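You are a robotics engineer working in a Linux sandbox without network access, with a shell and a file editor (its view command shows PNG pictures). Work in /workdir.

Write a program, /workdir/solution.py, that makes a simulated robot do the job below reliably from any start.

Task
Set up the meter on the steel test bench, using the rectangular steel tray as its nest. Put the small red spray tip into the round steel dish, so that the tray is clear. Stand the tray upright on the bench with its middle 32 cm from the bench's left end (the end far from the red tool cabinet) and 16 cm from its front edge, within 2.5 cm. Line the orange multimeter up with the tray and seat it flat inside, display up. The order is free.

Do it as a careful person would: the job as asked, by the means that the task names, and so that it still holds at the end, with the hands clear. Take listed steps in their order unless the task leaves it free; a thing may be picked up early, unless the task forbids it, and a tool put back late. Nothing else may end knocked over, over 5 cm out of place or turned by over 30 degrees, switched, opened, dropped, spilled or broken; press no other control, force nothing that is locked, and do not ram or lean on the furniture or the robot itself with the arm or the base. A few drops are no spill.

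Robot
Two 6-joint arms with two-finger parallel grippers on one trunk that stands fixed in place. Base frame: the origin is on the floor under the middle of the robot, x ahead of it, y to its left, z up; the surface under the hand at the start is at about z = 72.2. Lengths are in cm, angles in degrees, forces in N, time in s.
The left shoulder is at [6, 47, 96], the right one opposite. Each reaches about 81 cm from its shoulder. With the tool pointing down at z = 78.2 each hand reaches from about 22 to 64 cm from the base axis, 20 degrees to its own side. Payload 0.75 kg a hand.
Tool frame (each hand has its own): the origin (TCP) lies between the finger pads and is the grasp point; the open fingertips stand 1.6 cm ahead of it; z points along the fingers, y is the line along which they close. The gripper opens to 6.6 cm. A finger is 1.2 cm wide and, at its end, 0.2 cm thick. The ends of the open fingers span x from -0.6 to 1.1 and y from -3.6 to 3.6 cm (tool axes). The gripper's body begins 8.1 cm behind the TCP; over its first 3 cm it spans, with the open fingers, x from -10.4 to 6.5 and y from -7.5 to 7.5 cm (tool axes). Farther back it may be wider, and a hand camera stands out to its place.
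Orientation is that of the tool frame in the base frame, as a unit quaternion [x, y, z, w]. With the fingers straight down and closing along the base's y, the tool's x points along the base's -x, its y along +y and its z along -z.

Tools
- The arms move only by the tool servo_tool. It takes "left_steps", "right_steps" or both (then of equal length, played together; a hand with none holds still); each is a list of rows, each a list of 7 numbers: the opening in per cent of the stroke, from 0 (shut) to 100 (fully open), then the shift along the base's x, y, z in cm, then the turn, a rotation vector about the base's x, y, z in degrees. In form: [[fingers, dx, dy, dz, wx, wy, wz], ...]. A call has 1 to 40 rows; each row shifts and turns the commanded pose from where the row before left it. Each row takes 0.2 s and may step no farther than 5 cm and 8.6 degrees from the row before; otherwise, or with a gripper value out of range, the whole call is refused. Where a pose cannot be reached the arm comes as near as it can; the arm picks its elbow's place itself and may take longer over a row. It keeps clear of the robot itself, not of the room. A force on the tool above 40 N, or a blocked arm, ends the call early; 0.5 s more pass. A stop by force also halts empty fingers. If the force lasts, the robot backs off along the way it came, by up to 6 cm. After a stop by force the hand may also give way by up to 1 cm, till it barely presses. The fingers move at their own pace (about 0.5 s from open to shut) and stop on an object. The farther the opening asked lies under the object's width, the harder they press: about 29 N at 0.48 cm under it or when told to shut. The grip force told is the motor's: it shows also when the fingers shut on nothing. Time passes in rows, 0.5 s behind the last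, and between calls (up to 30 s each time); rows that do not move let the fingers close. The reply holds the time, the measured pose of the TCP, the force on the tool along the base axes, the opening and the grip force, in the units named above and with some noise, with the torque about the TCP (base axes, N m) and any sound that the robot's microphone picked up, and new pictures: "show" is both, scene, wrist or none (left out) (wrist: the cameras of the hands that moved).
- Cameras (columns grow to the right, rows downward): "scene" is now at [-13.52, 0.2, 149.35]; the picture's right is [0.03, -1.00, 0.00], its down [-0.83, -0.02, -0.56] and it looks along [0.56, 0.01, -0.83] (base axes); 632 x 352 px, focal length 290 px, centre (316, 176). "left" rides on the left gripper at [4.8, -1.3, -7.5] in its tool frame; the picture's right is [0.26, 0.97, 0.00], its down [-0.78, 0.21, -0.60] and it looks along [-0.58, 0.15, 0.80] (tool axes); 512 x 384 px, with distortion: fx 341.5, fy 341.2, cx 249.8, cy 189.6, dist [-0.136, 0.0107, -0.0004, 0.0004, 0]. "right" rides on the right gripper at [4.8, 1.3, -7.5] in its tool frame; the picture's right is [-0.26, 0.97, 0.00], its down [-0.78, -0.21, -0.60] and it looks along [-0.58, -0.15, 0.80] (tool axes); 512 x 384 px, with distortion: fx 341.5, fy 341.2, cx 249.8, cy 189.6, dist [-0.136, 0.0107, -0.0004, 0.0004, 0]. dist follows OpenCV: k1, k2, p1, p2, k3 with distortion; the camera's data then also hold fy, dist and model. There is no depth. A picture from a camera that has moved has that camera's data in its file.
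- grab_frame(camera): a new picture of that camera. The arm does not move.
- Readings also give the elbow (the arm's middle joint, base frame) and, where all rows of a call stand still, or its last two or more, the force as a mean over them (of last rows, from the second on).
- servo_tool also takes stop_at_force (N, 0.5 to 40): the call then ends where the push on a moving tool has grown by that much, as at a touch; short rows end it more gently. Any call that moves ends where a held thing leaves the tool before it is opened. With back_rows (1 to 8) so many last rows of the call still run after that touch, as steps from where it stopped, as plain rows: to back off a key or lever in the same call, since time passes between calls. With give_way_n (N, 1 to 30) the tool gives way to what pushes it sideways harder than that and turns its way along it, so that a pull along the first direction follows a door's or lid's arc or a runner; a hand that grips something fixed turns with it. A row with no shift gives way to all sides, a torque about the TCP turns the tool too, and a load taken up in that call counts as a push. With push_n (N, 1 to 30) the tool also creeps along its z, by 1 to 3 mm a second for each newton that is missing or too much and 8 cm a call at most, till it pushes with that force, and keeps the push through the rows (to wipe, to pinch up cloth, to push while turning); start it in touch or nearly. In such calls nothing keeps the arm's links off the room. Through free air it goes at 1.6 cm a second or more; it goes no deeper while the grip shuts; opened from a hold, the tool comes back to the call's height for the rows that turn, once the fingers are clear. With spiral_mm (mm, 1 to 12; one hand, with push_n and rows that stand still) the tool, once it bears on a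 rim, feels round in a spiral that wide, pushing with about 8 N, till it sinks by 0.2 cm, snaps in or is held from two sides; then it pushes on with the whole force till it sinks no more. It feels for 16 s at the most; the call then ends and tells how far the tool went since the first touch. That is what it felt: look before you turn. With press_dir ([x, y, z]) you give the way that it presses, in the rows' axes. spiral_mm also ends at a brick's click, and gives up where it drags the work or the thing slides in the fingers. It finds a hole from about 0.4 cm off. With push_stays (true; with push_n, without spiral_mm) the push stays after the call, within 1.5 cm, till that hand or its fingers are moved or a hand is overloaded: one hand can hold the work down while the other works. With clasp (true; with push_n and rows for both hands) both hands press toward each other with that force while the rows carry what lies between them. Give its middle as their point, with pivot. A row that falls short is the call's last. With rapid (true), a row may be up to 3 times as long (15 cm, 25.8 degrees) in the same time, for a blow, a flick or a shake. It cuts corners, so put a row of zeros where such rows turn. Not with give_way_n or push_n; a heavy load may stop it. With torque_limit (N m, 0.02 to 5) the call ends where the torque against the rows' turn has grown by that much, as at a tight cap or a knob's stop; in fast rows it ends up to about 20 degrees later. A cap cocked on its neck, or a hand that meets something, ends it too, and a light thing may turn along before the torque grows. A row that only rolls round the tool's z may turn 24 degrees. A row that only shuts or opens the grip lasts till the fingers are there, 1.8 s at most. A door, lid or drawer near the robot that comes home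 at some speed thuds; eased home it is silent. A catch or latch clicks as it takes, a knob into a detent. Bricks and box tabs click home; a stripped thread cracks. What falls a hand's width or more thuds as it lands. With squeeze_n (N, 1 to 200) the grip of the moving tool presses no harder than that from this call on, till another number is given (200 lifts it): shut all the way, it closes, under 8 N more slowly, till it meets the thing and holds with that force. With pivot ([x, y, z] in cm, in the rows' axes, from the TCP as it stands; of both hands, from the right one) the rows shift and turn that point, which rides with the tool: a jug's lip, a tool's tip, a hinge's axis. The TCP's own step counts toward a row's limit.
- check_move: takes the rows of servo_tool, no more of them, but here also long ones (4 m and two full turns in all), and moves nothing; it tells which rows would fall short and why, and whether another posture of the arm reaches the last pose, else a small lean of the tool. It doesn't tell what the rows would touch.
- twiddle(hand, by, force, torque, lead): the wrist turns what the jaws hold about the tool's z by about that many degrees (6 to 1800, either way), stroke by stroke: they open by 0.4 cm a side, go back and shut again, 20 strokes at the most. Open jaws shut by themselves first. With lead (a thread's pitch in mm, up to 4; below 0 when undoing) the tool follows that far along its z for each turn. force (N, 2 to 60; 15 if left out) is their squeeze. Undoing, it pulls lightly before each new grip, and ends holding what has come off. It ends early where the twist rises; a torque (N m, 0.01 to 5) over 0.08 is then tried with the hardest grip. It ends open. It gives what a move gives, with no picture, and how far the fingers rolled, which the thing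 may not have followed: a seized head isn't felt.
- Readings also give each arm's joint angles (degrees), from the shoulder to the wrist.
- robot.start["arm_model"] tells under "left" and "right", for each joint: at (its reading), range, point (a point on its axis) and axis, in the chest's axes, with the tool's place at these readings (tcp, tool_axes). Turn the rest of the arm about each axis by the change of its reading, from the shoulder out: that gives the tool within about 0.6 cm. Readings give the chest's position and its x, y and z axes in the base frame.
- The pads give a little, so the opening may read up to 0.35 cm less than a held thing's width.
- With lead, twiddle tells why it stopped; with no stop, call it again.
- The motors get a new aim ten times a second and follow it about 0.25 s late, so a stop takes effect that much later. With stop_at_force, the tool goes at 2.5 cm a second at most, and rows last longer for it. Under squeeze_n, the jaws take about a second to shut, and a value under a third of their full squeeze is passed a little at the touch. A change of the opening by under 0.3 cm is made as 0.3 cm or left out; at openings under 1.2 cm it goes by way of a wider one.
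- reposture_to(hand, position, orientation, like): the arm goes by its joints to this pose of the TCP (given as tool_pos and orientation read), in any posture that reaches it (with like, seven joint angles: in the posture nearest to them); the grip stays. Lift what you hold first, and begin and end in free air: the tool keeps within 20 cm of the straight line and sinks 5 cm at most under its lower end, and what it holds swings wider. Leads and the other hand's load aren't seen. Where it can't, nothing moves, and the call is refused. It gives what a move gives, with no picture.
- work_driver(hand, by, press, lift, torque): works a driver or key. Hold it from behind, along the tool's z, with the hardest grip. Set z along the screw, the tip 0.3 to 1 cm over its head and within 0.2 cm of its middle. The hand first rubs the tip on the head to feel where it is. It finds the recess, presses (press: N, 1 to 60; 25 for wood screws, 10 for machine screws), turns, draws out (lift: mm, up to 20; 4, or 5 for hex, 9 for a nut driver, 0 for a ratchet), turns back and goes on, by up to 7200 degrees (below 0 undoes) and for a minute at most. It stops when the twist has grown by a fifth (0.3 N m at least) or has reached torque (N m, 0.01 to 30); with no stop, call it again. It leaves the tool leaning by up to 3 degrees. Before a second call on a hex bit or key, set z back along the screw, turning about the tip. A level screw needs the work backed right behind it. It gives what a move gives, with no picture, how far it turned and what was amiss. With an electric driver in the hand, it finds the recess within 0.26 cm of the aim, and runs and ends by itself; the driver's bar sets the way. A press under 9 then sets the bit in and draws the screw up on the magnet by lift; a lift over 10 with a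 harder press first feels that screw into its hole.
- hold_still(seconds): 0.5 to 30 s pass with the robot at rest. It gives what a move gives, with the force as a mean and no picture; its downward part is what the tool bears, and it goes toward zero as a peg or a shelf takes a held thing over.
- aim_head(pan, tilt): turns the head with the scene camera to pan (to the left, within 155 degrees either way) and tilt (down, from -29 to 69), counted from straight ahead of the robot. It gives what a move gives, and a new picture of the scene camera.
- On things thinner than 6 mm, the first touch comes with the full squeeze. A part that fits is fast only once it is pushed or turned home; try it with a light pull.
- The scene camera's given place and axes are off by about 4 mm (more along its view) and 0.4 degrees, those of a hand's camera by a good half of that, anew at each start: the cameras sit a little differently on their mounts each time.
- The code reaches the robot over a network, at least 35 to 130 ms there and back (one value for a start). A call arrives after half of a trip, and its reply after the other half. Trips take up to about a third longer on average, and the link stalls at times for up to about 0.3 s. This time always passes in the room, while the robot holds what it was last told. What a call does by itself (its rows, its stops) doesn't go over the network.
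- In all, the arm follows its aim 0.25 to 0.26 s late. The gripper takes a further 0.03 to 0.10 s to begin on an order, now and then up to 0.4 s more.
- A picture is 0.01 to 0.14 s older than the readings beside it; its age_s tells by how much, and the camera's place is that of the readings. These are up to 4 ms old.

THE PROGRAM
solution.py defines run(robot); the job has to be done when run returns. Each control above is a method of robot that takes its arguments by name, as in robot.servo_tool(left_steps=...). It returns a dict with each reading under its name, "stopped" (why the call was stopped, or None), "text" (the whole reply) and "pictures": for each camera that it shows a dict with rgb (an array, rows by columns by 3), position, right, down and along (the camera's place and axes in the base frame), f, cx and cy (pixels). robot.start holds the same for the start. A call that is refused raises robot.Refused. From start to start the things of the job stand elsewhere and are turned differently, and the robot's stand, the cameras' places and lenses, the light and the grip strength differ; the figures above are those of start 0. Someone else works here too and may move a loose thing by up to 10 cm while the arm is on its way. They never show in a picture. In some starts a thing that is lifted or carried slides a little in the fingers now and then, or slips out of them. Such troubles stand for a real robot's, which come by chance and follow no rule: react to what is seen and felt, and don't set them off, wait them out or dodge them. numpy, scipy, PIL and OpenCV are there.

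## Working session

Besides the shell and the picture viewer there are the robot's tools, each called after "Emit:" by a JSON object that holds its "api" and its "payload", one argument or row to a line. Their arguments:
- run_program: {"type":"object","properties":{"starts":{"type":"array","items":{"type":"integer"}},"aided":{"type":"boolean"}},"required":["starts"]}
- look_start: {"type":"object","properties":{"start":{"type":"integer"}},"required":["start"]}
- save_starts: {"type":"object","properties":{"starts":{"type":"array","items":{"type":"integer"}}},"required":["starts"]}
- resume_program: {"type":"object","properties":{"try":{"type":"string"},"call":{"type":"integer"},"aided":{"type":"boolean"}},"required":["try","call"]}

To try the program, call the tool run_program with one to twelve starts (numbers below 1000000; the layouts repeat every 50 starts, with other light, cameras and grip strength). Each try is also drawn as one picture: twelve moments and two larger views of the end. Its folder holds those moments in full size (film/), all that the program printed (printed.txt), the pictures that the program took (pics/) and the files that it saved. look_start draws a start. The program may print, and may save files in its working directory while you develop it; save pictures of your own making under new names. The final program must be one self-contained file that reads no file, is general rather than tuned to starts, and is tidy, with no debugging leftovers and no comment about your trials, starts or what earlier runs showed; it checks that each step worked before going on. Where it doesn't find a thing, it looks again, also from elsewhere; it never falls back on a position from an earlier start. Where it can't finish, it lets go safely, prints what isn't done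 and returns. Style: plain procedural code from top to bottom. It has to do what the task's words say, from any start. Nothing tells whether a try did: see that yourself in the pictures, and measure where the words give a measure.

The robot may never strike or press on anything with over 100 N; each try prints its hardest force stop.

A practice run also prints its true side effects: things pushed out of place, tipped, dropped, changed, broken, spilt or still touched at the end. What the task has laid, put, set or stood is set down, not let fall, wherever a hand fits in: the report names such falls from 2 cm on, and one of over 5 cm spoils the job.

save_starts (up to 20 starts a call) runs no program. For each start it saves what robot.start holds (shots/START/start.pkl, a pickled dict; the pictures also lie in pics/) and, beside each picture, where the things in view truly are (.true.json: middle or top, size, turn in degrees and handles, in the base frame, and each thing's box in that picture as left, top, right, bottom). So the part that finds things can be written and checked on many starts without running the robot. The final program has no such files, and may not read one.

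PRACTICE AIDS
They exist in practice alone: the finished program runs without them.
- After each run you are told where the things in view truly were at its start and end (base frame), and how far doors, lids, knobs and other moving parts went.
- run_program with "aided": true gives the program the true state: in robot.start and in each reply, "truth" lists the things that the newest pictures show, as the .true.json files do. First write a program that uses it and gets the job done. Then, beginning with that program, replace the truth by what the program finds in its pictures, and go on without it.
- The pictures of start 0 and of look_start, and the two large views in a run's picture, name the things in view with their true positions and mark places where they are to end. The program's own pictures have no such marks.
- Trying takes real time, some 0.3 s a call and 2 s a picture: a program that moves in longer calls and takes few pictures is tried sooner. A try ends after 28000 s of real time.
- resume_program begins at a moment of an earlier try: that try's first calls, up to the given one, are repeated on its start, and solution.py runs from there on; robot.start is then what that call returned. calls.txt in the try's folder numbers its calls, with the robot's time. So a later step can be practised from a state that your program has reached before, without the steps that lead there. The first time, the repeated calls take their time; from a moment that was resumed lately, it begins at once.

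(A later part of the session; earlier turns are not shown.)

```bash
cd /workdir; ls; ls src dev; wc -l src/*; cat src/d_job.py
```

```text
dev
pics
runs
shots
solution.py
src
src_v0
src_v1
src_v2
src_v3
start0
viz
dev:
S.py
act.py
act_old.py
ba.pkl
ba.py
ba2.py
build.py
cal.pkl
camerr.py
chk.py
data.py
devhead.py
ex1.py
ex10.py
ex11.py
ex2.py
ex3.py
ex4.py
ex5.py
ex6.py
ex7.py
ex8.py
ex9.py
fitj.py
fitj2.py
fitj3.py
fitk.py
id1.py
id2.pkl
id2.py
id3.py
id4.py
k2.py
k3.py
k4.py
k5.py
k6.py
kin.py
lay.py
lib.py
list.py
mont.py
rep.sh
scenes.py
see.py
see2.py
sub.py
t1.py
t2.py
traycases.pkl
v1.py
v10.py
v11.py
v2.py
v3.py
v4.py
v5.py
v6.py
v7.py
v8.py
v9.py
w1.py
w2.py
w3.py
w4.py
w5.py
w6.py
w7.py
x1.py
x2.py
x3.py
x4.py
x5.py
x6.py
x7.py
x8.py
x9.py
y1.py
y2.py
y3.py
y4.py
y5.py
y6.py
y7.py
y8.py
y9.py
z1.py
z10.py
z11.py
z12.py
z13.py
z14.py
z2.py
z3.py
z4.py
z5.py
z6.py
z7.py
z8.py
z9.py

src:
a_see.py
b_arm.py
c_plan.py
d_job.py
  405 src/a_see.py
  269 src/b_arm.py
  227 src/c_plan.py
  443 src/d_job.py
 1344 total


# ---------------------------------------------------------------- looking

PARKED = {"left": (np.array([30.0, 44, 105]), aim(0, 0)), "right": (np.array([28.0, -40, 107]), aim(0, 0))}
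HEAD_VIEWS = ((0, 56), (14, 62), (-16, 62), (0, 46))
SQUEEZE, METER_WEIGHT = 11.0, 4.4


def park(job):
    away = {hand: PARKED[hand] for hand in HANDS if norm(job[hand]["p"] - PARKED[hand][0]) > 3}
    for hand in away:
        job[hand]["grip"] = 100.0
    return not away or travel(job, away)


def look_at(job, hands, xy, height):
    for hand in hands:
        job[hand]["grip"] = 100.0
    return travel(job, {hand: plan_view(job, hand, at_height(xy[:2], height))[1] for hand in hands}, "wrist")


def nearer_hand(job, xy):
    return min(HANDS, key=lambda hand: plan_view(job, hand, at_height(xy[:2], 0))[0])


def on_tray(job):
    """Whether any part of the meter lies over the tray."""
    points = place(outline(METER[0], -METER[1], METER[1], 0, 1.0, 1.5)[0], job["meter"])
    return job["tray"] is not None and beyond(points, job["tray"], TRAY).min() < -1.0


def seated(job):
    meter, tray = job["meter"], job["tray"]
    corners = place(outline(METER[0], -METER[1], METER[1], 0, 1.0, 1.5)[0], meter)
    return beyond(corners, tray, TRAY).max() < 0.5 and corners[:, 2].max() < BENCH_Z + TRAY_FLOOR + 1.6


def tip_in_dish(job):
    return job["tip"] is not None and norm(job["tip"] - job["dish"][:2]) < DISH[0] - 1


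def tray_off(job):
    return norm(job["tray"][:2] - job["goal"][:2])


def still_there(job, hands, name, planned, enough=any):
    """Whether these hands' newest pictures show a thing where it was when the step was planned."""
    return enough([observe(job, hand, name) for hand in hands]) and norm(job[name][:2] - planned[:2]) < 2


def scene_shows_meter(job):
    """Whether the newest scene picture shows the meter where it is thought to lie."""
    fit = fit_meter(scene_picture(job), job["meter"], FLAT * [2, 2, 1, 8, 1, 1])
    print("   scene_shows_meter", fit["pose"] - job["meter"], fit["view"], fit["found"])  # DEV
    return fit["view"] > 0.3 and fit["found"] > 0.75 and norm(fit["pose"][:2] - job["meter"][:2]) < 1.5


def see_tip(job, hand):
    """Notes where a hand's newest picture shows the tip. False if it shows none."""
    tip = find_tip(without(hand_picture(job, hand), job["meter"], METER), job["bench"])
    job["tip"] = job["tip"] if tip is None else tip
    return tip is not None


def see_meter(job, hands):
    """Notes the meter's pose, with its height and tilt, from these hands' newest pictures. False if they do not show it."""
    pics = [hand_picture(job, hand) for hand in hands]
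    fits = [fit_meter(pic, job["meter"], np.array([1, 1, 1, 4, 6, 8.0])) for pic in pics]
    for fit in fits: print("   see_meter", fit["pose"], fit["view"], fit["found"], np.sqrt(np.diag(fit["doubt"])))  # DEV
    fits = [fit for fit in fits if fit["view"] > 0.2 and fit["found"] > 0.65]
    if fits:
        weights = [np.linalg.inv(fit["doubt"] + np.diag(np.square([0.15, 0.15, 0.15, 0.7, 0.7, 0.7]))) for fit in fits]
        job["meter"] = np.linalg.solve(sum(weights), sum(weight @ fit["pose"] for weight, fit in zip(weights, fits)))
    return bool(fits)


def read_scene(job):
    """Notes all that the newest scene picture shows, and gives the names of what it does not."""
    pic = scene_picture(job)
    bench = job["bench"] = job["bench"] or find_bench(pic)
    if bench is None:
        return ["bench"]
    goal = np.array([bench["back"] - BENCH_DEPTH + FROM_FRONT, bench["left"] - FROM_LEFT]) @ axes_of(bench["turn"])
    job["goal"] = flat_pose(goal, bench["turn"] + 90)
    meter = find_meter(pic, bench)
    if meter is None:
        return ["meter"]
    note(job, "meter", meter)
    pic = without(pic, meter, METER)
    seen = {"dish": find_dish(pic, bench), "tip": find_tip(pic, bench)}
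    job.update({name: pose for name, pose in seen.items() if pose is not None})
    job["likely tray"], sure = find_tray(pic if seen["dish"] is None else without(pic, seen["dish"], DISH), bench)
    seen["tray"] = job["likely tray"] if sure else None
    if sure:
        note(job, "tray", seen["tray"])
    for name, size in (("meter", METER), ("tray", TRAY), ("dish", DISH)):
        pic = pic if job[name] is None else without(pic, job[name], size, 1.2)
    if job["tip"] is not None:
        pic = without(pic, flat_pose(job["tip"]), np.array([1.5, 1.5, 3]), 1)
    job["clutter"] = clutter_heights(pic, bench)
    return [name for name in seen if seen[name] is None]


def survey(job):
    """Finds all things anew with the hands out of the way. Gives the names of those that could not be found."""
    park(job)
    missing = None
    for pan, tilt in HEAD_VIEWS:
        take(job, job["robot"].aim_head(pan=pan, tilt=tilt))
        unseen = read_scene(job)
        missing = unseen if missing in (None, ["bench"], ["meter"]) else [name for name in missing if name in unseen]
        if missing in (["bench"], ["meter"]) or "dish" in missing:
            continue
        if tip_in_dish(job) and "tip" in missing:
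            missing.remove("tip")
        if on_tray(job) or "tray" in missing:
            missing = [name for name in missing if name != "tray"] + ([] if inspect_tray(job) else ["tray"])
        if missing == ["tip"] and search_tip(job):
            missing = []
        if not missing:
            break
        park(job)
    return missing


def inspect_tray(job):
    """Looks closely for the tray wherever it may stand, and at how the meter lies in it."""
    for guess in (job["tray"], job["likely tray"], job["meter"]):
        if guess is not None:
            note(job, "tray", raised(guess, 0))
            look_at(job, ["left"], guess, 3)
            if observe(job, "left", "tray"):
                return not on_tray(job) or see_meter(job, ["left"])
    job["tray"] = None
    return False


def search_tip(job):
    """Looks for the tip with the hands' cameras: where it was last, and round the dish, the tray and the meter."""
    for xy in (job["tip"], job["dish"], job["tray"], job["meter"]):
        if xy is not None:
            hand = nearer_hand(job, xy)
            look_at(job, [hand], xy, 0)
            if see_tip(job, hand):
                return True
            park(job)
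    return False


# ---------------------------------------------------------------- one hand: the tray and the tip

def withdraw(job, hand, width, show="none"):
    """Opens a hand and draws it back along its fingers."""
    arm = job[hand]
    set_grip(job, hand, width)
    return move(job, {hand: [(arm["p"] - 6 * arm["R"][:, 2], arm["R"])]}, step=2, show=show)


def move_tray(job, target):
    """Carries the tray to a pose by one of its walls, just clear of the bench."""
    grip = plan_tray(job, aligned(job["tray"], target))
    if grip is None:
        return False
    hand, grip = grip
    planned = job["tray"].copy()
    if not (look_at(job, [hand], planned, 2) and still_there(job, [hand], "tray", planned)
            and travel(job, {hand: wall_pose(job["tray"], *grip, 4)}, "wrist") and still_there(job, [hand], "tray", planned)):
        return False
    start, end = job["tray"], aligned(job["tray"], target)
    job[hand]["grip"] = 100 * 4 / OPENING
    done = (move(job, {hand: [wall_pose(start, *grip, 3), wall_pose(start, *grip)]}, step=0.8)
            and set_grip(job, hand, 0)
            and move(job, {hand: [wall_pose(raised(pose, SLIDE), *grip) for pose in (start, end)]}, step=1.2)
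            and move(job, {hand: [wall_pose(end, *grip)]}, step=0.4))
    print("   tray width", job[hand]["width"])  # DEV
    withdraw(job, hand, 3.5)
    return done


def tip_spot(job):
    inside = beyond(job["tip"], job["tray"], TRAY) < 0
    return at_height(job["tip"], TRAY_FLOOR if inside else 0)


def pick_tip(job):
    """Pinches the tip by its disc and lifts it. Gives the hand that holds it and its pinch, or None."""
    plan = plan_tip(job, tip_spot(job))
    if plan is None:
        return None
    hand, width, (planned, toward, lean) = plan
    if not look_at(job, [hand], planned, 1):
        return None
    observe(job, hand, "tray")
    job[hand]["grip"] = 100 * width / OPENING
    for back in (6, 3):
        if not see_tip(job, hand) or norm(job["tip"] - planned[:2]) > 2:
            return None
        pose = pinch_pose(tip_spot(job), toward, lean, back)
        if not (travel(job, {hand: pose}, "wrist") if back > 4 else move(job, {hand: [pose]}, step=1.5, show="wrist")):
            return None
    if (see_tip(job, hand) and norm(job["tip"] - planned[:2]) < 2
            and move(job, {hand: [pinch_pose(tip_spot(job), toward, lean, back) for back in (2, 0)]}, step=0.8)
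            and set_grip(job, hand, 0) and holds_tip(job, hand)
            and move(job, {hand: [pinch_pose(at_height(job["tip"], 4.6), toward, lean)]}, step=1.2)
            and holds_tip(job, hand)):
        return hand, (tip_spot(job), toward, lean)
    withdraw(job, hand, 4)
    return None


def holds_tip(job, hand):
    print("   tip width", job[hand]["width"])  # DEV
    return 0.6 < job[hand]["width"] < 3.4


def see_dish(job):
    """Notes where the newest scene picture shows the dish, unless the arm hides it."""
    dish = find_dish(without(scene_picture(job), job["meter"], METER), job["bench"])
    if dish is not None and norm(dish[:2] - job["dish"][:2]) < 12:
        job["dish"] = dish


def move_tip(job):
    """Takes the tip to the dish, just above the rims, and sets it down there; failing that, puts it back."""
    held = pick_tip(job)
    if held is None:
        return False
    hand, pinch = held
    for short, height in ((11, 4.5), (10.5, 5.2), (0, 5.2), (0, 5.2)):
        spot, toward, lean = plan_drop(job, hand, pinch[2])[1]
        height = height if beyond(np.linspace(pinch[0], spot, 20), job["meter"], METER).min() > 4 else 7
        above = at_height(spot[:2] - short * unit(spot[:2] - pinch[0][:2]), height)
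        done = move(job, {hand: [pinch_pose(above, toward, lean)]}, step=2, show="scene") and holds_tip(job, hand)
        if done:
            see_dish(job)
        if not done or norm(above[:2] - job["dish"][:2]) < 3.2:
            break
    if done:
        move(job, {hand: [pinch_pose(spot, toward, lean)]}, step=0.7)
    elif holds_tip(job, hand):
        move(job, {hand: [pinch_pose(at_height(pinch[0][:2], height), *pinch[1:]), pinch_pose(*pinch)]}, step=1.2)
    job["tip"] = None
    withdraw(job, hand, 4, "wrist")
    return see_tip(job, hand) and tip_in_dish(job)


def push_meter(job, plan):
    """Slides and turns the meter on the bench with the shut fingers of one hand."""
    hand, tool, planned = plan["hand"], plan["tool"], job["meter"].copy()

    def way():
        return [(point - tool @ SHUT_TIP, tool) for point in push_path(job["meter"], plan["push"][None])[1][:, 0]]

    print("   push", plan["hand"], plan["push"], plan["cost"], plan["end"])  # DEV
    if not (look_at(job, [hand], planned, 3) and still_there(job, [hand], "meter", planned)):
        return False
    if not (travel(job, {hand: (way()[0][0] + 6 * UP, tool)}, "both")
            and (still_there(job, [hand], "meter", planned) or scene_shows_meter(job))):
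        return False
    done = set_grip(job, hand, 0) and move(job, {hand: way()[:1]}, step=1.2) and move(job, {hand: way()[1:]}, step=0.8, learn=0)
    back = job[hand]["p"] + 1.2 * heading((plan["end"] if done else planned)[3] + plan["push"][0])
    move(job, {hand: [(back, tool), (back + 6 * UP, tool)]}, step=1.5)
    return done


# ---------------------------------------------------------------- both hands: the meter

def between_fingertips(job):
    """The pose of the line from the left lower fingertip to the right one, and its length."""
    left, right = (job[hand]["p"] + job[hand]["R"] @ FINGERTIP[hand] for hand in HANDS)
    return np.r_[(left + right) / 2, bearing(right - left), 0, 0], norm(right - left)


def mark_hold(job, hold):
    """Notes how the meter lies between the fingertips. False if that is no safe hold."""
    line, hold["width"] = between_fingertips(job)
    hold["offset"] = (line - job["meter"]) * [1, 1, 1, 1, 0, 0]
    print("   hold", hold["offset"], "width %.2f" % hold["width"], job["meter"], dev_truth(job))  # DEV
    return norm(hold["offset"][:3] - UP * CLASP_HEIGHT) < 1.8 and abs(hold["width"] - 2 * METER[0]) < 1.4


def clasp(job, hold):
    """Brings both lower fingertips against the meter, looking again on the way. False if it is not between them."""
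    planned = job["meter"].copy()

    def poses(gap, lift):
        return {hand: clasp_pose(job["meter"], hand, hold[hand], gap, lift) for hand in HANDS}

    def go(gap, lift, **options):
        return move(job, {hand: [pose] for hand, pose in poses(gap, lift).items()}, **options)

    for hand in HANDS:
        job[hand]["touch"] = FINGERTIP[hand]
    if not (look_at(job, HANDS, planned, 3) and still_there(job, HANDS, "meter", planned, all)
            and travel(job, poses(3, 6), "wrist") and still_there(job, HANDS, "meter", planned)
            and go(1.5, 1.5, step=2, show="wrist") and still_there(job, HANDS, "meter", planned) and go(0.7, 0.2, step=1)):
        return False
    for hand in HANDS:
        job[hand]["push"] = SIDE[hand] * heading(between_fingertips(job)[0][3]) * SQUEEZE / 2
    return go(0, 0, step=0.4, learn=0) and mark_hold(job, hold)


def carry(job, hold, end, look=True):
    """Takes the clasped meter to a pose in short moves, keeping up the squeeze, and looks at how it then hangs.
    False if the hold is lost."""
    start = raised(job["meter"], job["meter"][2] - BENCH_Z)
    count = int(max(norm(end[:3] - start[:3]) / 3.5, abs(end[3] - start[3]) / 12)) + 1
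    for k, pose in enumerate(np.linspace(start, end, count + 1)[1:]):
        line, ways = pose + hold["offset"], {}
        for hand in HANDS:
            inward, tool = SIDE[hand] * heading(line[3]), aim(hold[hand], CLASP_LEAN, -90 * SIDE[hand])
            job[hand]["push"] = inward * SQUEEZE + UP * METER_WEIGHT / 2 * (pose[2] > BENCH_Z + TRAY_FLOOR)
            ways[hand] = [(line[:3] - inward * hold["width"] / 2 - tool @ FINGERTIP[hand], tool)]
        moved = move(job, ways, step=0.7, learn=0.5, show="wrist" if look and k == count - 1 else "none")
        line, width = between_fingertips(job)
        job["meter"][:4] = (pose + wrap(line - hold["offset"] - pose))[:4]
        print("   carry", job["meter"] - pose, "width %.2f" % width, dev_truth(job))  # DEV
        if not moved or abs(width - hold["width"]) > 0.7:
            return False
        hold["width"] = width
    return not look or see_meter(job, HANDS) and mark_hold(job, hold)


def unclasp(job):
    """Eases the squeeze and takes both hands out and up."""
    outward = -heading(between_fingertips(job)[0][3])
    for hand in HANDS:
        job[hand]["push"], job[hand]["bias"] = np.zeros(3), np.zeros(6)
    for out, up, step in ((0.7, 0.3, 0.5), (2.5, 6, 1.8)):
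        move(job, {hand: [(job[hand]["p"] + SIDE[hand] * out * outward + up * UP, job[hand]["R"])] for hand in HANDS},
             step=step, learn=0)


def line_up(job, hold, shift):
    """Brings the held meter over the tray, by what the hands' cameras show of both. False if the tray is not there."""
    for _ in range(4):
        if not carry(job, hold, raised(aligned(job["meter"], job["tray"]) + shift, OVER_RIM)):
            return False
        if not (any([observe(job, hand, "tray", 0.06) for hand in HANDS]) and see_meter(job, HANDS) and mark_hold(job, hold)):
            return False
        miss = job["meter"] - aligned(job["meter"], job["tray"]) - shift
        across, along = axes_of(job["tray"][3]) @ miss[:2]
        print("   line_up %.2f %.2f" % (across, along), miss)  # DEV
        if abs(across) < 0.5 and abs(along) < 0.3 and abs(miss[3]) < 2.5:
            break
    return True


def lower_in(job, hold):
    """Lowers the held meter into the tray. If it catches on the rim, lifts it and tries again toward its low side."""
    shift = np.zeros(6)
    for _ in range(3):
        if not line_up(job, hold, shift):
            return False
        target, hanging = aligned(job["meter"], job["tray"]) + shift, job["meter"][4:].copy()
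        if not carry(job, hold, raised(target, 2.4)):
            return False
        tilt = job["meter"][4:] - hanging
        print("   lower_in tilt", tilt)  # DEV
        if norm(tilt) < 4.5 and job["meter"][2] < BENCH_Z + 3.1:
            return carry(job, hold, raised(target, TRAY_FLOOR - 0.1))
        shift[:2] += 0.5 * unit(tilt[::-1] * [1, -1])
        if not carry(job, hold, raised(target, OVER_RIM), look=False):
            return False
    return False


def set_down(job, hold, pose):
    """Carries the held meter on to a free place on the bench and lowers it there."""
    return carry(job, hold, raised(pose, job["meter"][2] - BENCH_Z), look=False) and carry(job, hold, raised(pose, 0), look=False)


def carry_meter(job, into_tray):
    """Takes the meter between both hands into the tray, or out of it. One that will not go in is put back."""
    end = job["tray"] if into_tray else staging_place(job)
    effort, towards = plan_carry(job, job["meter"][None], end, room(job, meter=None, tip=None))
    hold = {hand: towards[hand][0] for hand in HANDS}
    print("   carry_meter", effort, hold)  # DEV
    if effort[0] > 2:
        return False
    done = clasp(job, hold)
    if done:
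        ready, home = turned(job["meter"], end), aligned(job["meter"], staging_place(job))
        if not on_tray(job):
            home = ready
            done = all(carry(job, hold, raised(pose, SLIDE), look=False) for pose in (job["meter"], ready))
        done = done and carry(job, hold, raised(ready, OVER_RIM))
        done = done and (lower_in(job, hold) if into_tray else set_down(job, hold, home))
        if not done and carry(job, hold, raised(job["meter"], job["meter"][2] - BENCH_Z)):
            set_down(job, hold, home)
    unclasp(job)
    return done


# ---------------------------------------------------------------- the job

def undone(job):
    checks = {"the tip is not in the dish": tip_in_dish(job), "the tray is not in its place": tray_off(job) < 1.8,
              "the meter is not seated in the tray": seated(job)}
    return [text for text, good in checks.items() if not good]


def next_step(job):
    """Does what is next to do, by how things now stand."""
    if on_tray(job):
        return carry_meter(job, into_tray=tip_in_dish(job) and tray_off(job) < 1.8)
    if not tip_in_dish(job) and beyond(job["tip"], job["tray"], TRAY) > 0:
        return move_tip(job)
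    effort = seat_effort(job, job["meter"][None])[0]
    if effort > 0.3:
        push, cost = plan_push(job, job["meter"], 2)
        if push is not None and (effort > 1 or cost < staging_cost(job, job["meter"][None])[0]):
            return push_meter(job, push)
    if tray_off(job) > 0.9 or abs(wrap(job["tray"][3] - job["goal"][3], 180)) > 8:
        return move_tray(job, job["goal"])
    if not tip_in_dish(job):
        return move_tip(job)
    return carry_meter(job, into_tray=True)


def dev_truth(job):  # DEV
    return " ".join("%s(%.1f %.1f %.1f %d %d)" % (t["name"].split()[-1][-5:], *t["centre"], t["yaw"], t["tilt"]) for t in job["reply"].get("truth", []) if t["name"] in ("orange multimeter", "steel drip tray", "red spray tip"))  # DEV


def run(robot):
    import contextlib  # DEV
    with open("dev.txt", "w") as f, contextlib.redirect_stdout(f):  # DEV
        try: work(robot)  # DEV
        finally: pickle.dump(LOG, open("log.pkl", "wb"))  # DEV
    print([l.strip()[:9] for l in open("dev.txt") if l.startswith(("== done", "Stop"))], open("dev.txt").readlines()[-1])  # DEV
def work(robot):  # DEV
    job = new_job(robot)
    for step in range(13):
        missing = survey(job)
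        print("== t", job["reply"]["time"], missing, *["%s %s" % (k, None if job[k] is None else job[k].round(1).tolist()) for k in ("goal", "meter", "tray", "dish", "tip")], dev_truth(job))  # DEV
        left = ["the %s was not found" % name for name in missing] or undone(job)
        if missing or not left or step == 12:
            break
        done = next_step(job)
        print("== done", done)  # DEV
    park(job)
    print("Not done: " + "; ".join(left) if left else "Done.")
```

```bash
cd /workdir; cat src/b_arm.py
```

```text
# ---------------------------------------------------------------- the arms

HANDS = ("left", "right")
JOINTS = [0, 1, 3, 4, 5, 6]
SAG = np.array([0.0, 0.027, 0.009, 0.035, 0.023, 0.0])          # degrees for each cm of lever
FRICTION = np.array([0.14, 0.43, 0.26, 0.03, 0.15, 0.13])       # degrees, without load
STIFFNESS = np.array([230.0, 240.0, 510.0, 90.0, 200.0, 50.0])  # N cm for each degree
# What an arm's readings may be off by: its joints, its camera's place and axes, and a shift against the head camera.
OFFSETS = np.r_[1.0, 0.7, 0.7, 2.2, 2.2, 2.5, [0.2] * 3, [0.35] * 3, [0.7] * 3]
SLOTS = {"left": slice(0, 15), "right": slice(15, 30), "meter": slice(30, 33), "tray": slice(33, 36)}
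OPENING = 6.6


def aim(toward, lean, roll=0.0):
    """Tool axes with the fingers leaning from straight down toward a heading."""
    n, lean = heading(toward), np.radians(lean)
    z = n * np.sin(lean) - UP * np.cos(lean)
    x = -n * np.cos(lean) - UP * np.sin(lean)
    return np.c_[x, np.cross(z, x), z] @ spin(UP * np.radians(roll))


def new_job(robot):
    """All that is known: the arms, the things, and one Kalman filter over their errors."""
    start = robot.start
    job = {"robot": robot, "doubt": np.diag(np.r_[OFFSETS, OFFSETS, np.ones(6)] ** 2), "failed": []}
    job.update(dict.fromkeys(("bench", "goal", "meter", "tray", "likely tray", "dish", "tip")))
    chest, axes = np.array(start["chest position"]), np.array(start["chest axes"])
    for hand in HANDS:
        model = start["arm_model"][hand]
        job[hand] = {"at": np.radians(model["at"])[JOINTS], "range": np.radians(model["range"])[JOINTS],
                     "points": chest + np.array(model["point"])[JOINTS] @ axes,
                     "axes": unit(np.array(model["axis"])[JOINTS] @ axes),
                     "tcp": chest + np.array(model["tcp"]) @ axes,
                     "tool": Rot.from_matrix((np.array(model["tool_axes"]) @ axes).T).as_matrix(),
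                     "error": np.zeros(15), "touch": np.zeros(3), "grip": 100.0}
    take(job, start)
    for hand in HANDS:
        relax(job[hand])
    return job


def forward(arm, q):
    """Tool place, tool axes, Jacobian and joint places at these joint angles."""
    turn, shift, axes, points = np.eye(3), np.zeros(3), [], []
    for axis, point, angle in zip(arm["axes"], arm["points"], q - arm["at"]):
        axes.append(turn @ axis)
        points.append(turn @ point + shift)
        step = spin(axes[-1] * angle)
        turn, shift = step @ turn, step @ (shift - points[-1]) + points[-1]
    p, axes, points = turn @ arm["tcp"] + shift, np.array(axes), np.array(points)
    return p, turn @ arm["tool"], np.vstack([np.cross(axes, p - points).T, axes.T]), points


def inverse(arm, p, tool, q):
    """Joint angles near q for a pose."""
    scale = np.r_[1, 1, 1, 20, 20, 20]
    for _ in range(40):
        at, axes, jac, _ = forward(arm, q)
        miss = np.r_[p - at, spin_of(tool @ axes.T)] * scale
        if norm(miss) < 0.005:
            break
        jac = jac * scale[:, None]
        step = np.linalg.solve(jac.T @ jac + 0.5 * np.eye(6), jac.T @ miss)
        q = np.clip(q + step * min(1, 0.3 / np.abs(step).max()), *arm["range"].T)
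    return q


def error_map(arm, q):
    """How an arm's offsets shift and turn its camera about the tool point (cm, degrees)."""
    _, tool, jac, _ = forward(arm, q)
    m = np.zeros((6, 15))
    m[:, :6] = jac * np.r_[[np.pi / 180] * 3, 1, 1, 1][:, None]
    m[:3, 6:9], m[3:, 9:12], m[:3, 12:] = tool, tool, np.eye(3)
    return m


def tool_error(arm, q):
    e = error_map(arm, q) @ (arm["error"] * np.r_[[1] * 6, [0] * 6, [1] * 3])
    return e[:3], spin(np.radians(e[3:]))


def lead(arm, q):
    """The pose to command so that the soft joints come to rest at q and press with the arm's push."""
    p, tool, jac, points = forward(arm, q)
    sag = SAG * jac[2]
    load = np.cross(jac[3:].T, p + tool @ arm["touch"] - points) @ arm["push"] / STIFFNESS
    friction = FRICTION + 0.45 * np.abs(sag + 0.5 * load)
    return forward(arm, q + np.radians(sag + load + arm["slack"] * friction + arm["bias"]))[:2]


def relax(arm):
    """The arm's command is now the one that holds it where it is."""
    arm["slack"], arm["bias"], arm["push"] = np.zeros(6), np.zeros(6), np.zeros(3)
    arm["command"] = lead(arm, arm["q"])


def take(job, reply):
    """Notes a reply's readings, corrected by what is known of each arm's offsets."""
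    fresh = reply is not job.get("reply")  # DEV
    job["reply"] = reply
    for hand in HANDS:
        arm = job[hand]
        arm["read"] = np.array(reply[hand + "_tool_pos"]), Rot.from_quat(reply[hand + "_orientation"]).as_matrix()
        arm["q"] = inverse(arm, *arm["read"], np.radians(reply[hand + "_joint angles"])[JOINTS])
        shift, turn = tool_error(arm, arm["q"])
        arm["p"], arm["R"] = arm["read"][0] + shift, turn @ arm["read"][1]
        arm["width"] = reply[hand + "_gripper_width"]
    if fresh: LOG.append(dict(reply=reply, job=copy.deepcopy({k: v for k, v in job.items() if k not in ("robot", "reply", "clutter")})))  # DEV


def between(a, b, t):
    return a[0] + t * (b[0] - a[0]), spin(t * spin_of(b[1] @ a[1].T)) @ a[1]


def row_count(a, b, step, turn):
    return int(max(1, np.ceil(norm(b[0] - a[0]) / step), np.ceil(np.degrees(norm(spin_of(b[1] @ a[1].T))) / turn)))


def play(job, commands, show, rest, **options):
    """Sends a list of commanded poses for each hand. False if the robot stopped short."""
    rows = {hand: [] for hand in commands}
    for poses in zip(*commands.values()):
        n = max(row_count(job[hand]["command"], pose, 4.8, 8.4) for hand, pose in zip(commands, poses))
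        for hand, pose in zip(commands, poses):
            p, tool = job[hand]["command"]
            row = np.r_[pose[0] - p, np.degrees(spin_of(pose[1] @ tool.T))] / n
            rows[hand] += [[job[hand]["grip"], *row.tolist()]] * n
            job[hand]["command"] = pose
    for hand in rows:
        rows[hand] += [[job[hand]["grip"], 0, 0, 0, 0, 0, 0]] * rest
    total = max(map(len, rows.values()))
    for first in range(0, total, 40):
        steps = {hand + "_steps": part[first:first + 40] for hand, part in rows.items()}
        take(job, job["robot"].servo_tool(show=show if first + 40 >= total else "none", **steps, **options))
        if job["reply"]["stopped"]:
            print("Stopped:", job["reply"]["stopped"])
            for hand in commands:
                relax(job[hand])
            return False
    return True


def move(job, ways, step=3.5, show="none", rest=1, learn=0.6, **options):
    """Takes each hand through its list of poses, and learns from what it then misses the last one by."""
    legs = {hand: list(zip([(job[hand]["p"], job[hand]["R"])] + way, way)) for hand, way in ways.items()}
    counts = np.max([[row_count(a, b, step, min(6.5, 3 * step)) for a, b in way] for way in legs.values()], axis=0)
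    commands, aims = {hand: [] for hand in ways}, {}
    for hand in ways:
        arm, q = job[hand], job[hand]["q"]
        for (a, b), n in zip(legs[hand], counts):
            for k in range(n):
                before, (p, tool) = q, between(a, b, (k + 1) / n)
                for _ in range(2):
                    shift, turn = tool_error(arm, q)
                    q = inverse(arm, p - shift, turn.T @ tool, q)
                arm["slack"] = np.clip(arm["slack"] + np.degrees(q - before) / 0.1, -1, 1)
                commands[hand].append(lead(arm, q))
        aims[hand] = q
    if not play(job, commands, show, rest, **options):
        return False
    for hand in ways:
        miss = np.degrees(aims[hand] - job[hand]["q"]) * [0, 1, 1, 0, 1, 0]
        job[hand]["bias"] = np.clip(job[hand]["bias"] + learn * miss, -1.5, 1.5)
        job[hand]["miss"] = ways[hand][-1][0] - job[hand]["p"]  # DEV
    print("   #%d" % (len(LOG) - 1), *["%s %s %s F%d" % (h[0], job[h]["miss"], np.degrees(job[h]["q"][3:]).round(), norm(job["reply"][h + "_force"])) for h in ways])  # DEV
    return all(norm(way[-1][0] - job[hand]["p"]) < 2.5 for hand, way in ways.items())


def set_grip(job, hand, width):
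    job[hand]["grip"] = 100 * width / OPENING
    return play(job, {hand: []}, "none", 4)


def travel(job, poses, show="none"):
    """Takes hands to these poses by a way that lies above everything on the bench."""
    def raised(p, tool):
        return np.r_[p[:2], max(p[2], BENCH_Z + 18)], tool

    return move(job, {hand: [raised(job[hand]["p"], job[hand]["R"]), raised(*pose), pose] for hand, pose in poses.items()},
                step=4.2, show=show, rest=2, learn=0.3)


def hand_balls(width):
    """Balls [x, y, z, radius] in tool axes that cover a hand."""
    finger = [[0.2, 0.1, 1.2, 0.6], [0.3, 0.3, 0, 0.9], [0.5, 0.6, -1.7, 1.3], [0.7, 0.8, -3.8, 1.9], [0.5, 1.2, -6.5, 2.2]]
    body = [[0, y, -9.8, 2.4] for y in (-5.3, -2, 2, 5.3)]
    body += [[4.6, 0, -8.3, 1.9], [-4, 0, -13, 2.2], [-8, 0, -11.5, 3.0], [0, 0, -14, 3.5], [0, 0, -19, 3.5]]
    return np.array([[x, side * (width / 2 + y), z, r] for side in (-1, 1) for x, y, z, r in finger] + body)


def mask_balls(pic, points, radii):
    depth = (points - pic["position"]) @ pic["along"]
    for centre, radius, far in zip(np.round(project(pic, points)).astype(int), radii, depth):
        if far > 3:
            cv2.circle(pic["free"], centre.tolist(), int(radius * pic["f"] / far + 0.5), 0, -1)


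def scene_picture(job):
    """The newest scene picture, with 1 in "free" where the robot does not hide the bench."""
    pic = job["reply"]["pictures"]["scene"]
    pic = dict(pic, free=np.ones(pic["rgb"].shape[:2], np.float32))
    for arm in (job[hand] for hand in HANDS):
        balls, joints = hand_balls(arm["width"]), forward(arm, arm["q"])[3]
        mask_balls(pic, arm["p"] + balls[:, :3] @ arm["R"].T, balls[:, 3] + 0.4)
        mask_balls(pic, np.linspace(joints[[1, 2]], joints[[2, 4]], 10).reshape(-1, 3), [4.5] * 20)
    platform = np.array([[x, y, PLATFORM[2]] for x in (PLATFORM[0] + 0.8, -15) for y in (-60, 60)])
    cv2.fillConvexPoly(pic["free"], cv2.convexHull(project(pic, platform).astype(np.int32)), 0)
    return pic


def hand_picture(job, hand):
    """A hand's newest picture, its place corrected by the arm's offsets, with 0 in "free" where hands are."""
    arm, other, pic = job[hand], job[HANDS[hand == "left"]], job["reply"]["pictures"][hand]
    tcp, tool = arm["read"]
    free = np.ones(pic["rgb"].shape[:2], np.float32)
    finger = np.linspace([[-0.55, 0, 2.0], [1.0, 0, 1.9], [1.0, 0.4, 1.9], [-0.55, 0.4, 2.0]],
                         [[-2.3, 0, -5.5], [4.0, 0, -5.5], [4.0, 3.3, -5.5], [-2.3, 3.3, -5.5]], 9).reshape(-1, 3)
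    for side in (-1, 1):
        points = tcp + (finger + [0, arm["width"] / 2 - 0.12, 0]) * [1, side, 1] @ tool.T
        cv2.fillConvexPoly(free, cv2.convexHull(project(pic, points).astype(np.int32)), 0)
    e = error_map(arm, arm["q"]) @ arm["error"]
    turn = spin(np.radians(e[3:]))
    pic = dict(pic, free=free, position=tcp + e[:3] + turn @ (pic["position"] - tcp), pivot=tcp + e[:3],
               **{name: turn @ pic[name] for name in ("right", "down", "along")})
    balls = hand_balls(other["width"])
    mask_balls(pic, other["p"] + balls[:, :3] @ other["R"].T, balls[:, 3] + 0.3)
    return pic


def note(job, name, pose):
    """Takes a thing's pose from the head camera, unless that only confirms what is known more exactly."""
    known, slot = job[name], SLOTS[name]
    if name == "tray" and known is not None and norm(pose[:2] - known[:2]) < 0.6 and abs(wrap(pose[3] - known[3], 180)) < 4:
        job["doubt"][slot, slot] += np.diag([0.02, 0.02, 0.3])
        return
    job[name] = pose
    job["doubt"][slot], job["doubt"][:, slot] = 0, 0
    job["doubt"][slot, slot] = np.diag([0.1, 0.1, 0.6] if name == "meter" else [0.25, 0.15, 2.5])


def observe(job, hand, name, least_view=0.2):
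    """Refines a thing's pose and an arm's offsets by that hand's picture. False if it does not show it there."""
    arm, known, pic = job[hand], job[name], hand_picture(job, hand)
    if name == "tray":
        pic = without(pic, job["meter"], METER)
    effect = np.zeros((6, 6))
    effect[:3, :3], effect[:3, 5] = np.eye(3), np.radians(np.cross(UP, known[:3] - pic["pivot"]))
    effect[[3, 4, 5], [5, 3, 4]] = 1
    m = np.zeros((6, 36))
    m[:, SLOTS[hand]], m[[0, 1, 3], SLOTS[name]] = -effect @ error_map(arm, arm["q"]), np.eye(3)
    job["doubt"][SLOTS[hand], SLOTS[hand]] += np.diag((0.08 * OFFSETS) ** 2)
    expected = m @ job["doubt"] @ m.T + np.diag(np.square([0.08, 0.08, 0.08, 0.3, 0.25, 0.25]))
    spread = 1.2 * np.sqrt(np.diag(expected)) + [0.3, 0.3, 0.2, 1, 0.7, 0.7]
    fit = fit_meter(pic, known, spread, pic["pivot"]) if name == "meter" else fit_vessel(pic, TRAY, known, spread, pic["pivot"])
    miss, weight = fit["pose"] - known, np.linalg.inv(expected + fit["doubt"])
    print("   observe", hand, name, miss, "view %.2f found %.2f chi %.1f" % (fit["view"], fit["found"], miss @ weight @ miss), np.sqrt(np.diag(fit["doubt"])))  # DEV
    if fit["view"] < least_view or fit["found"] < 0.7 or miss @ weight @ miss > 45:
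        return False
    gain = job["doubt"] @ m.T @ weight
    job["doubt"] = job["doubt"] - gain @ m @ job["doubt"]
    for key, slot in SLOTS.items():
        if key in HANDS:
            job[key]["error"] += (gain @ miss)[slot]
        elif job[key] is not None:
            job[key][[0, 1, 3]] += (gain @ miss)[slot]
    take(job, job["reply"])
    return True
```

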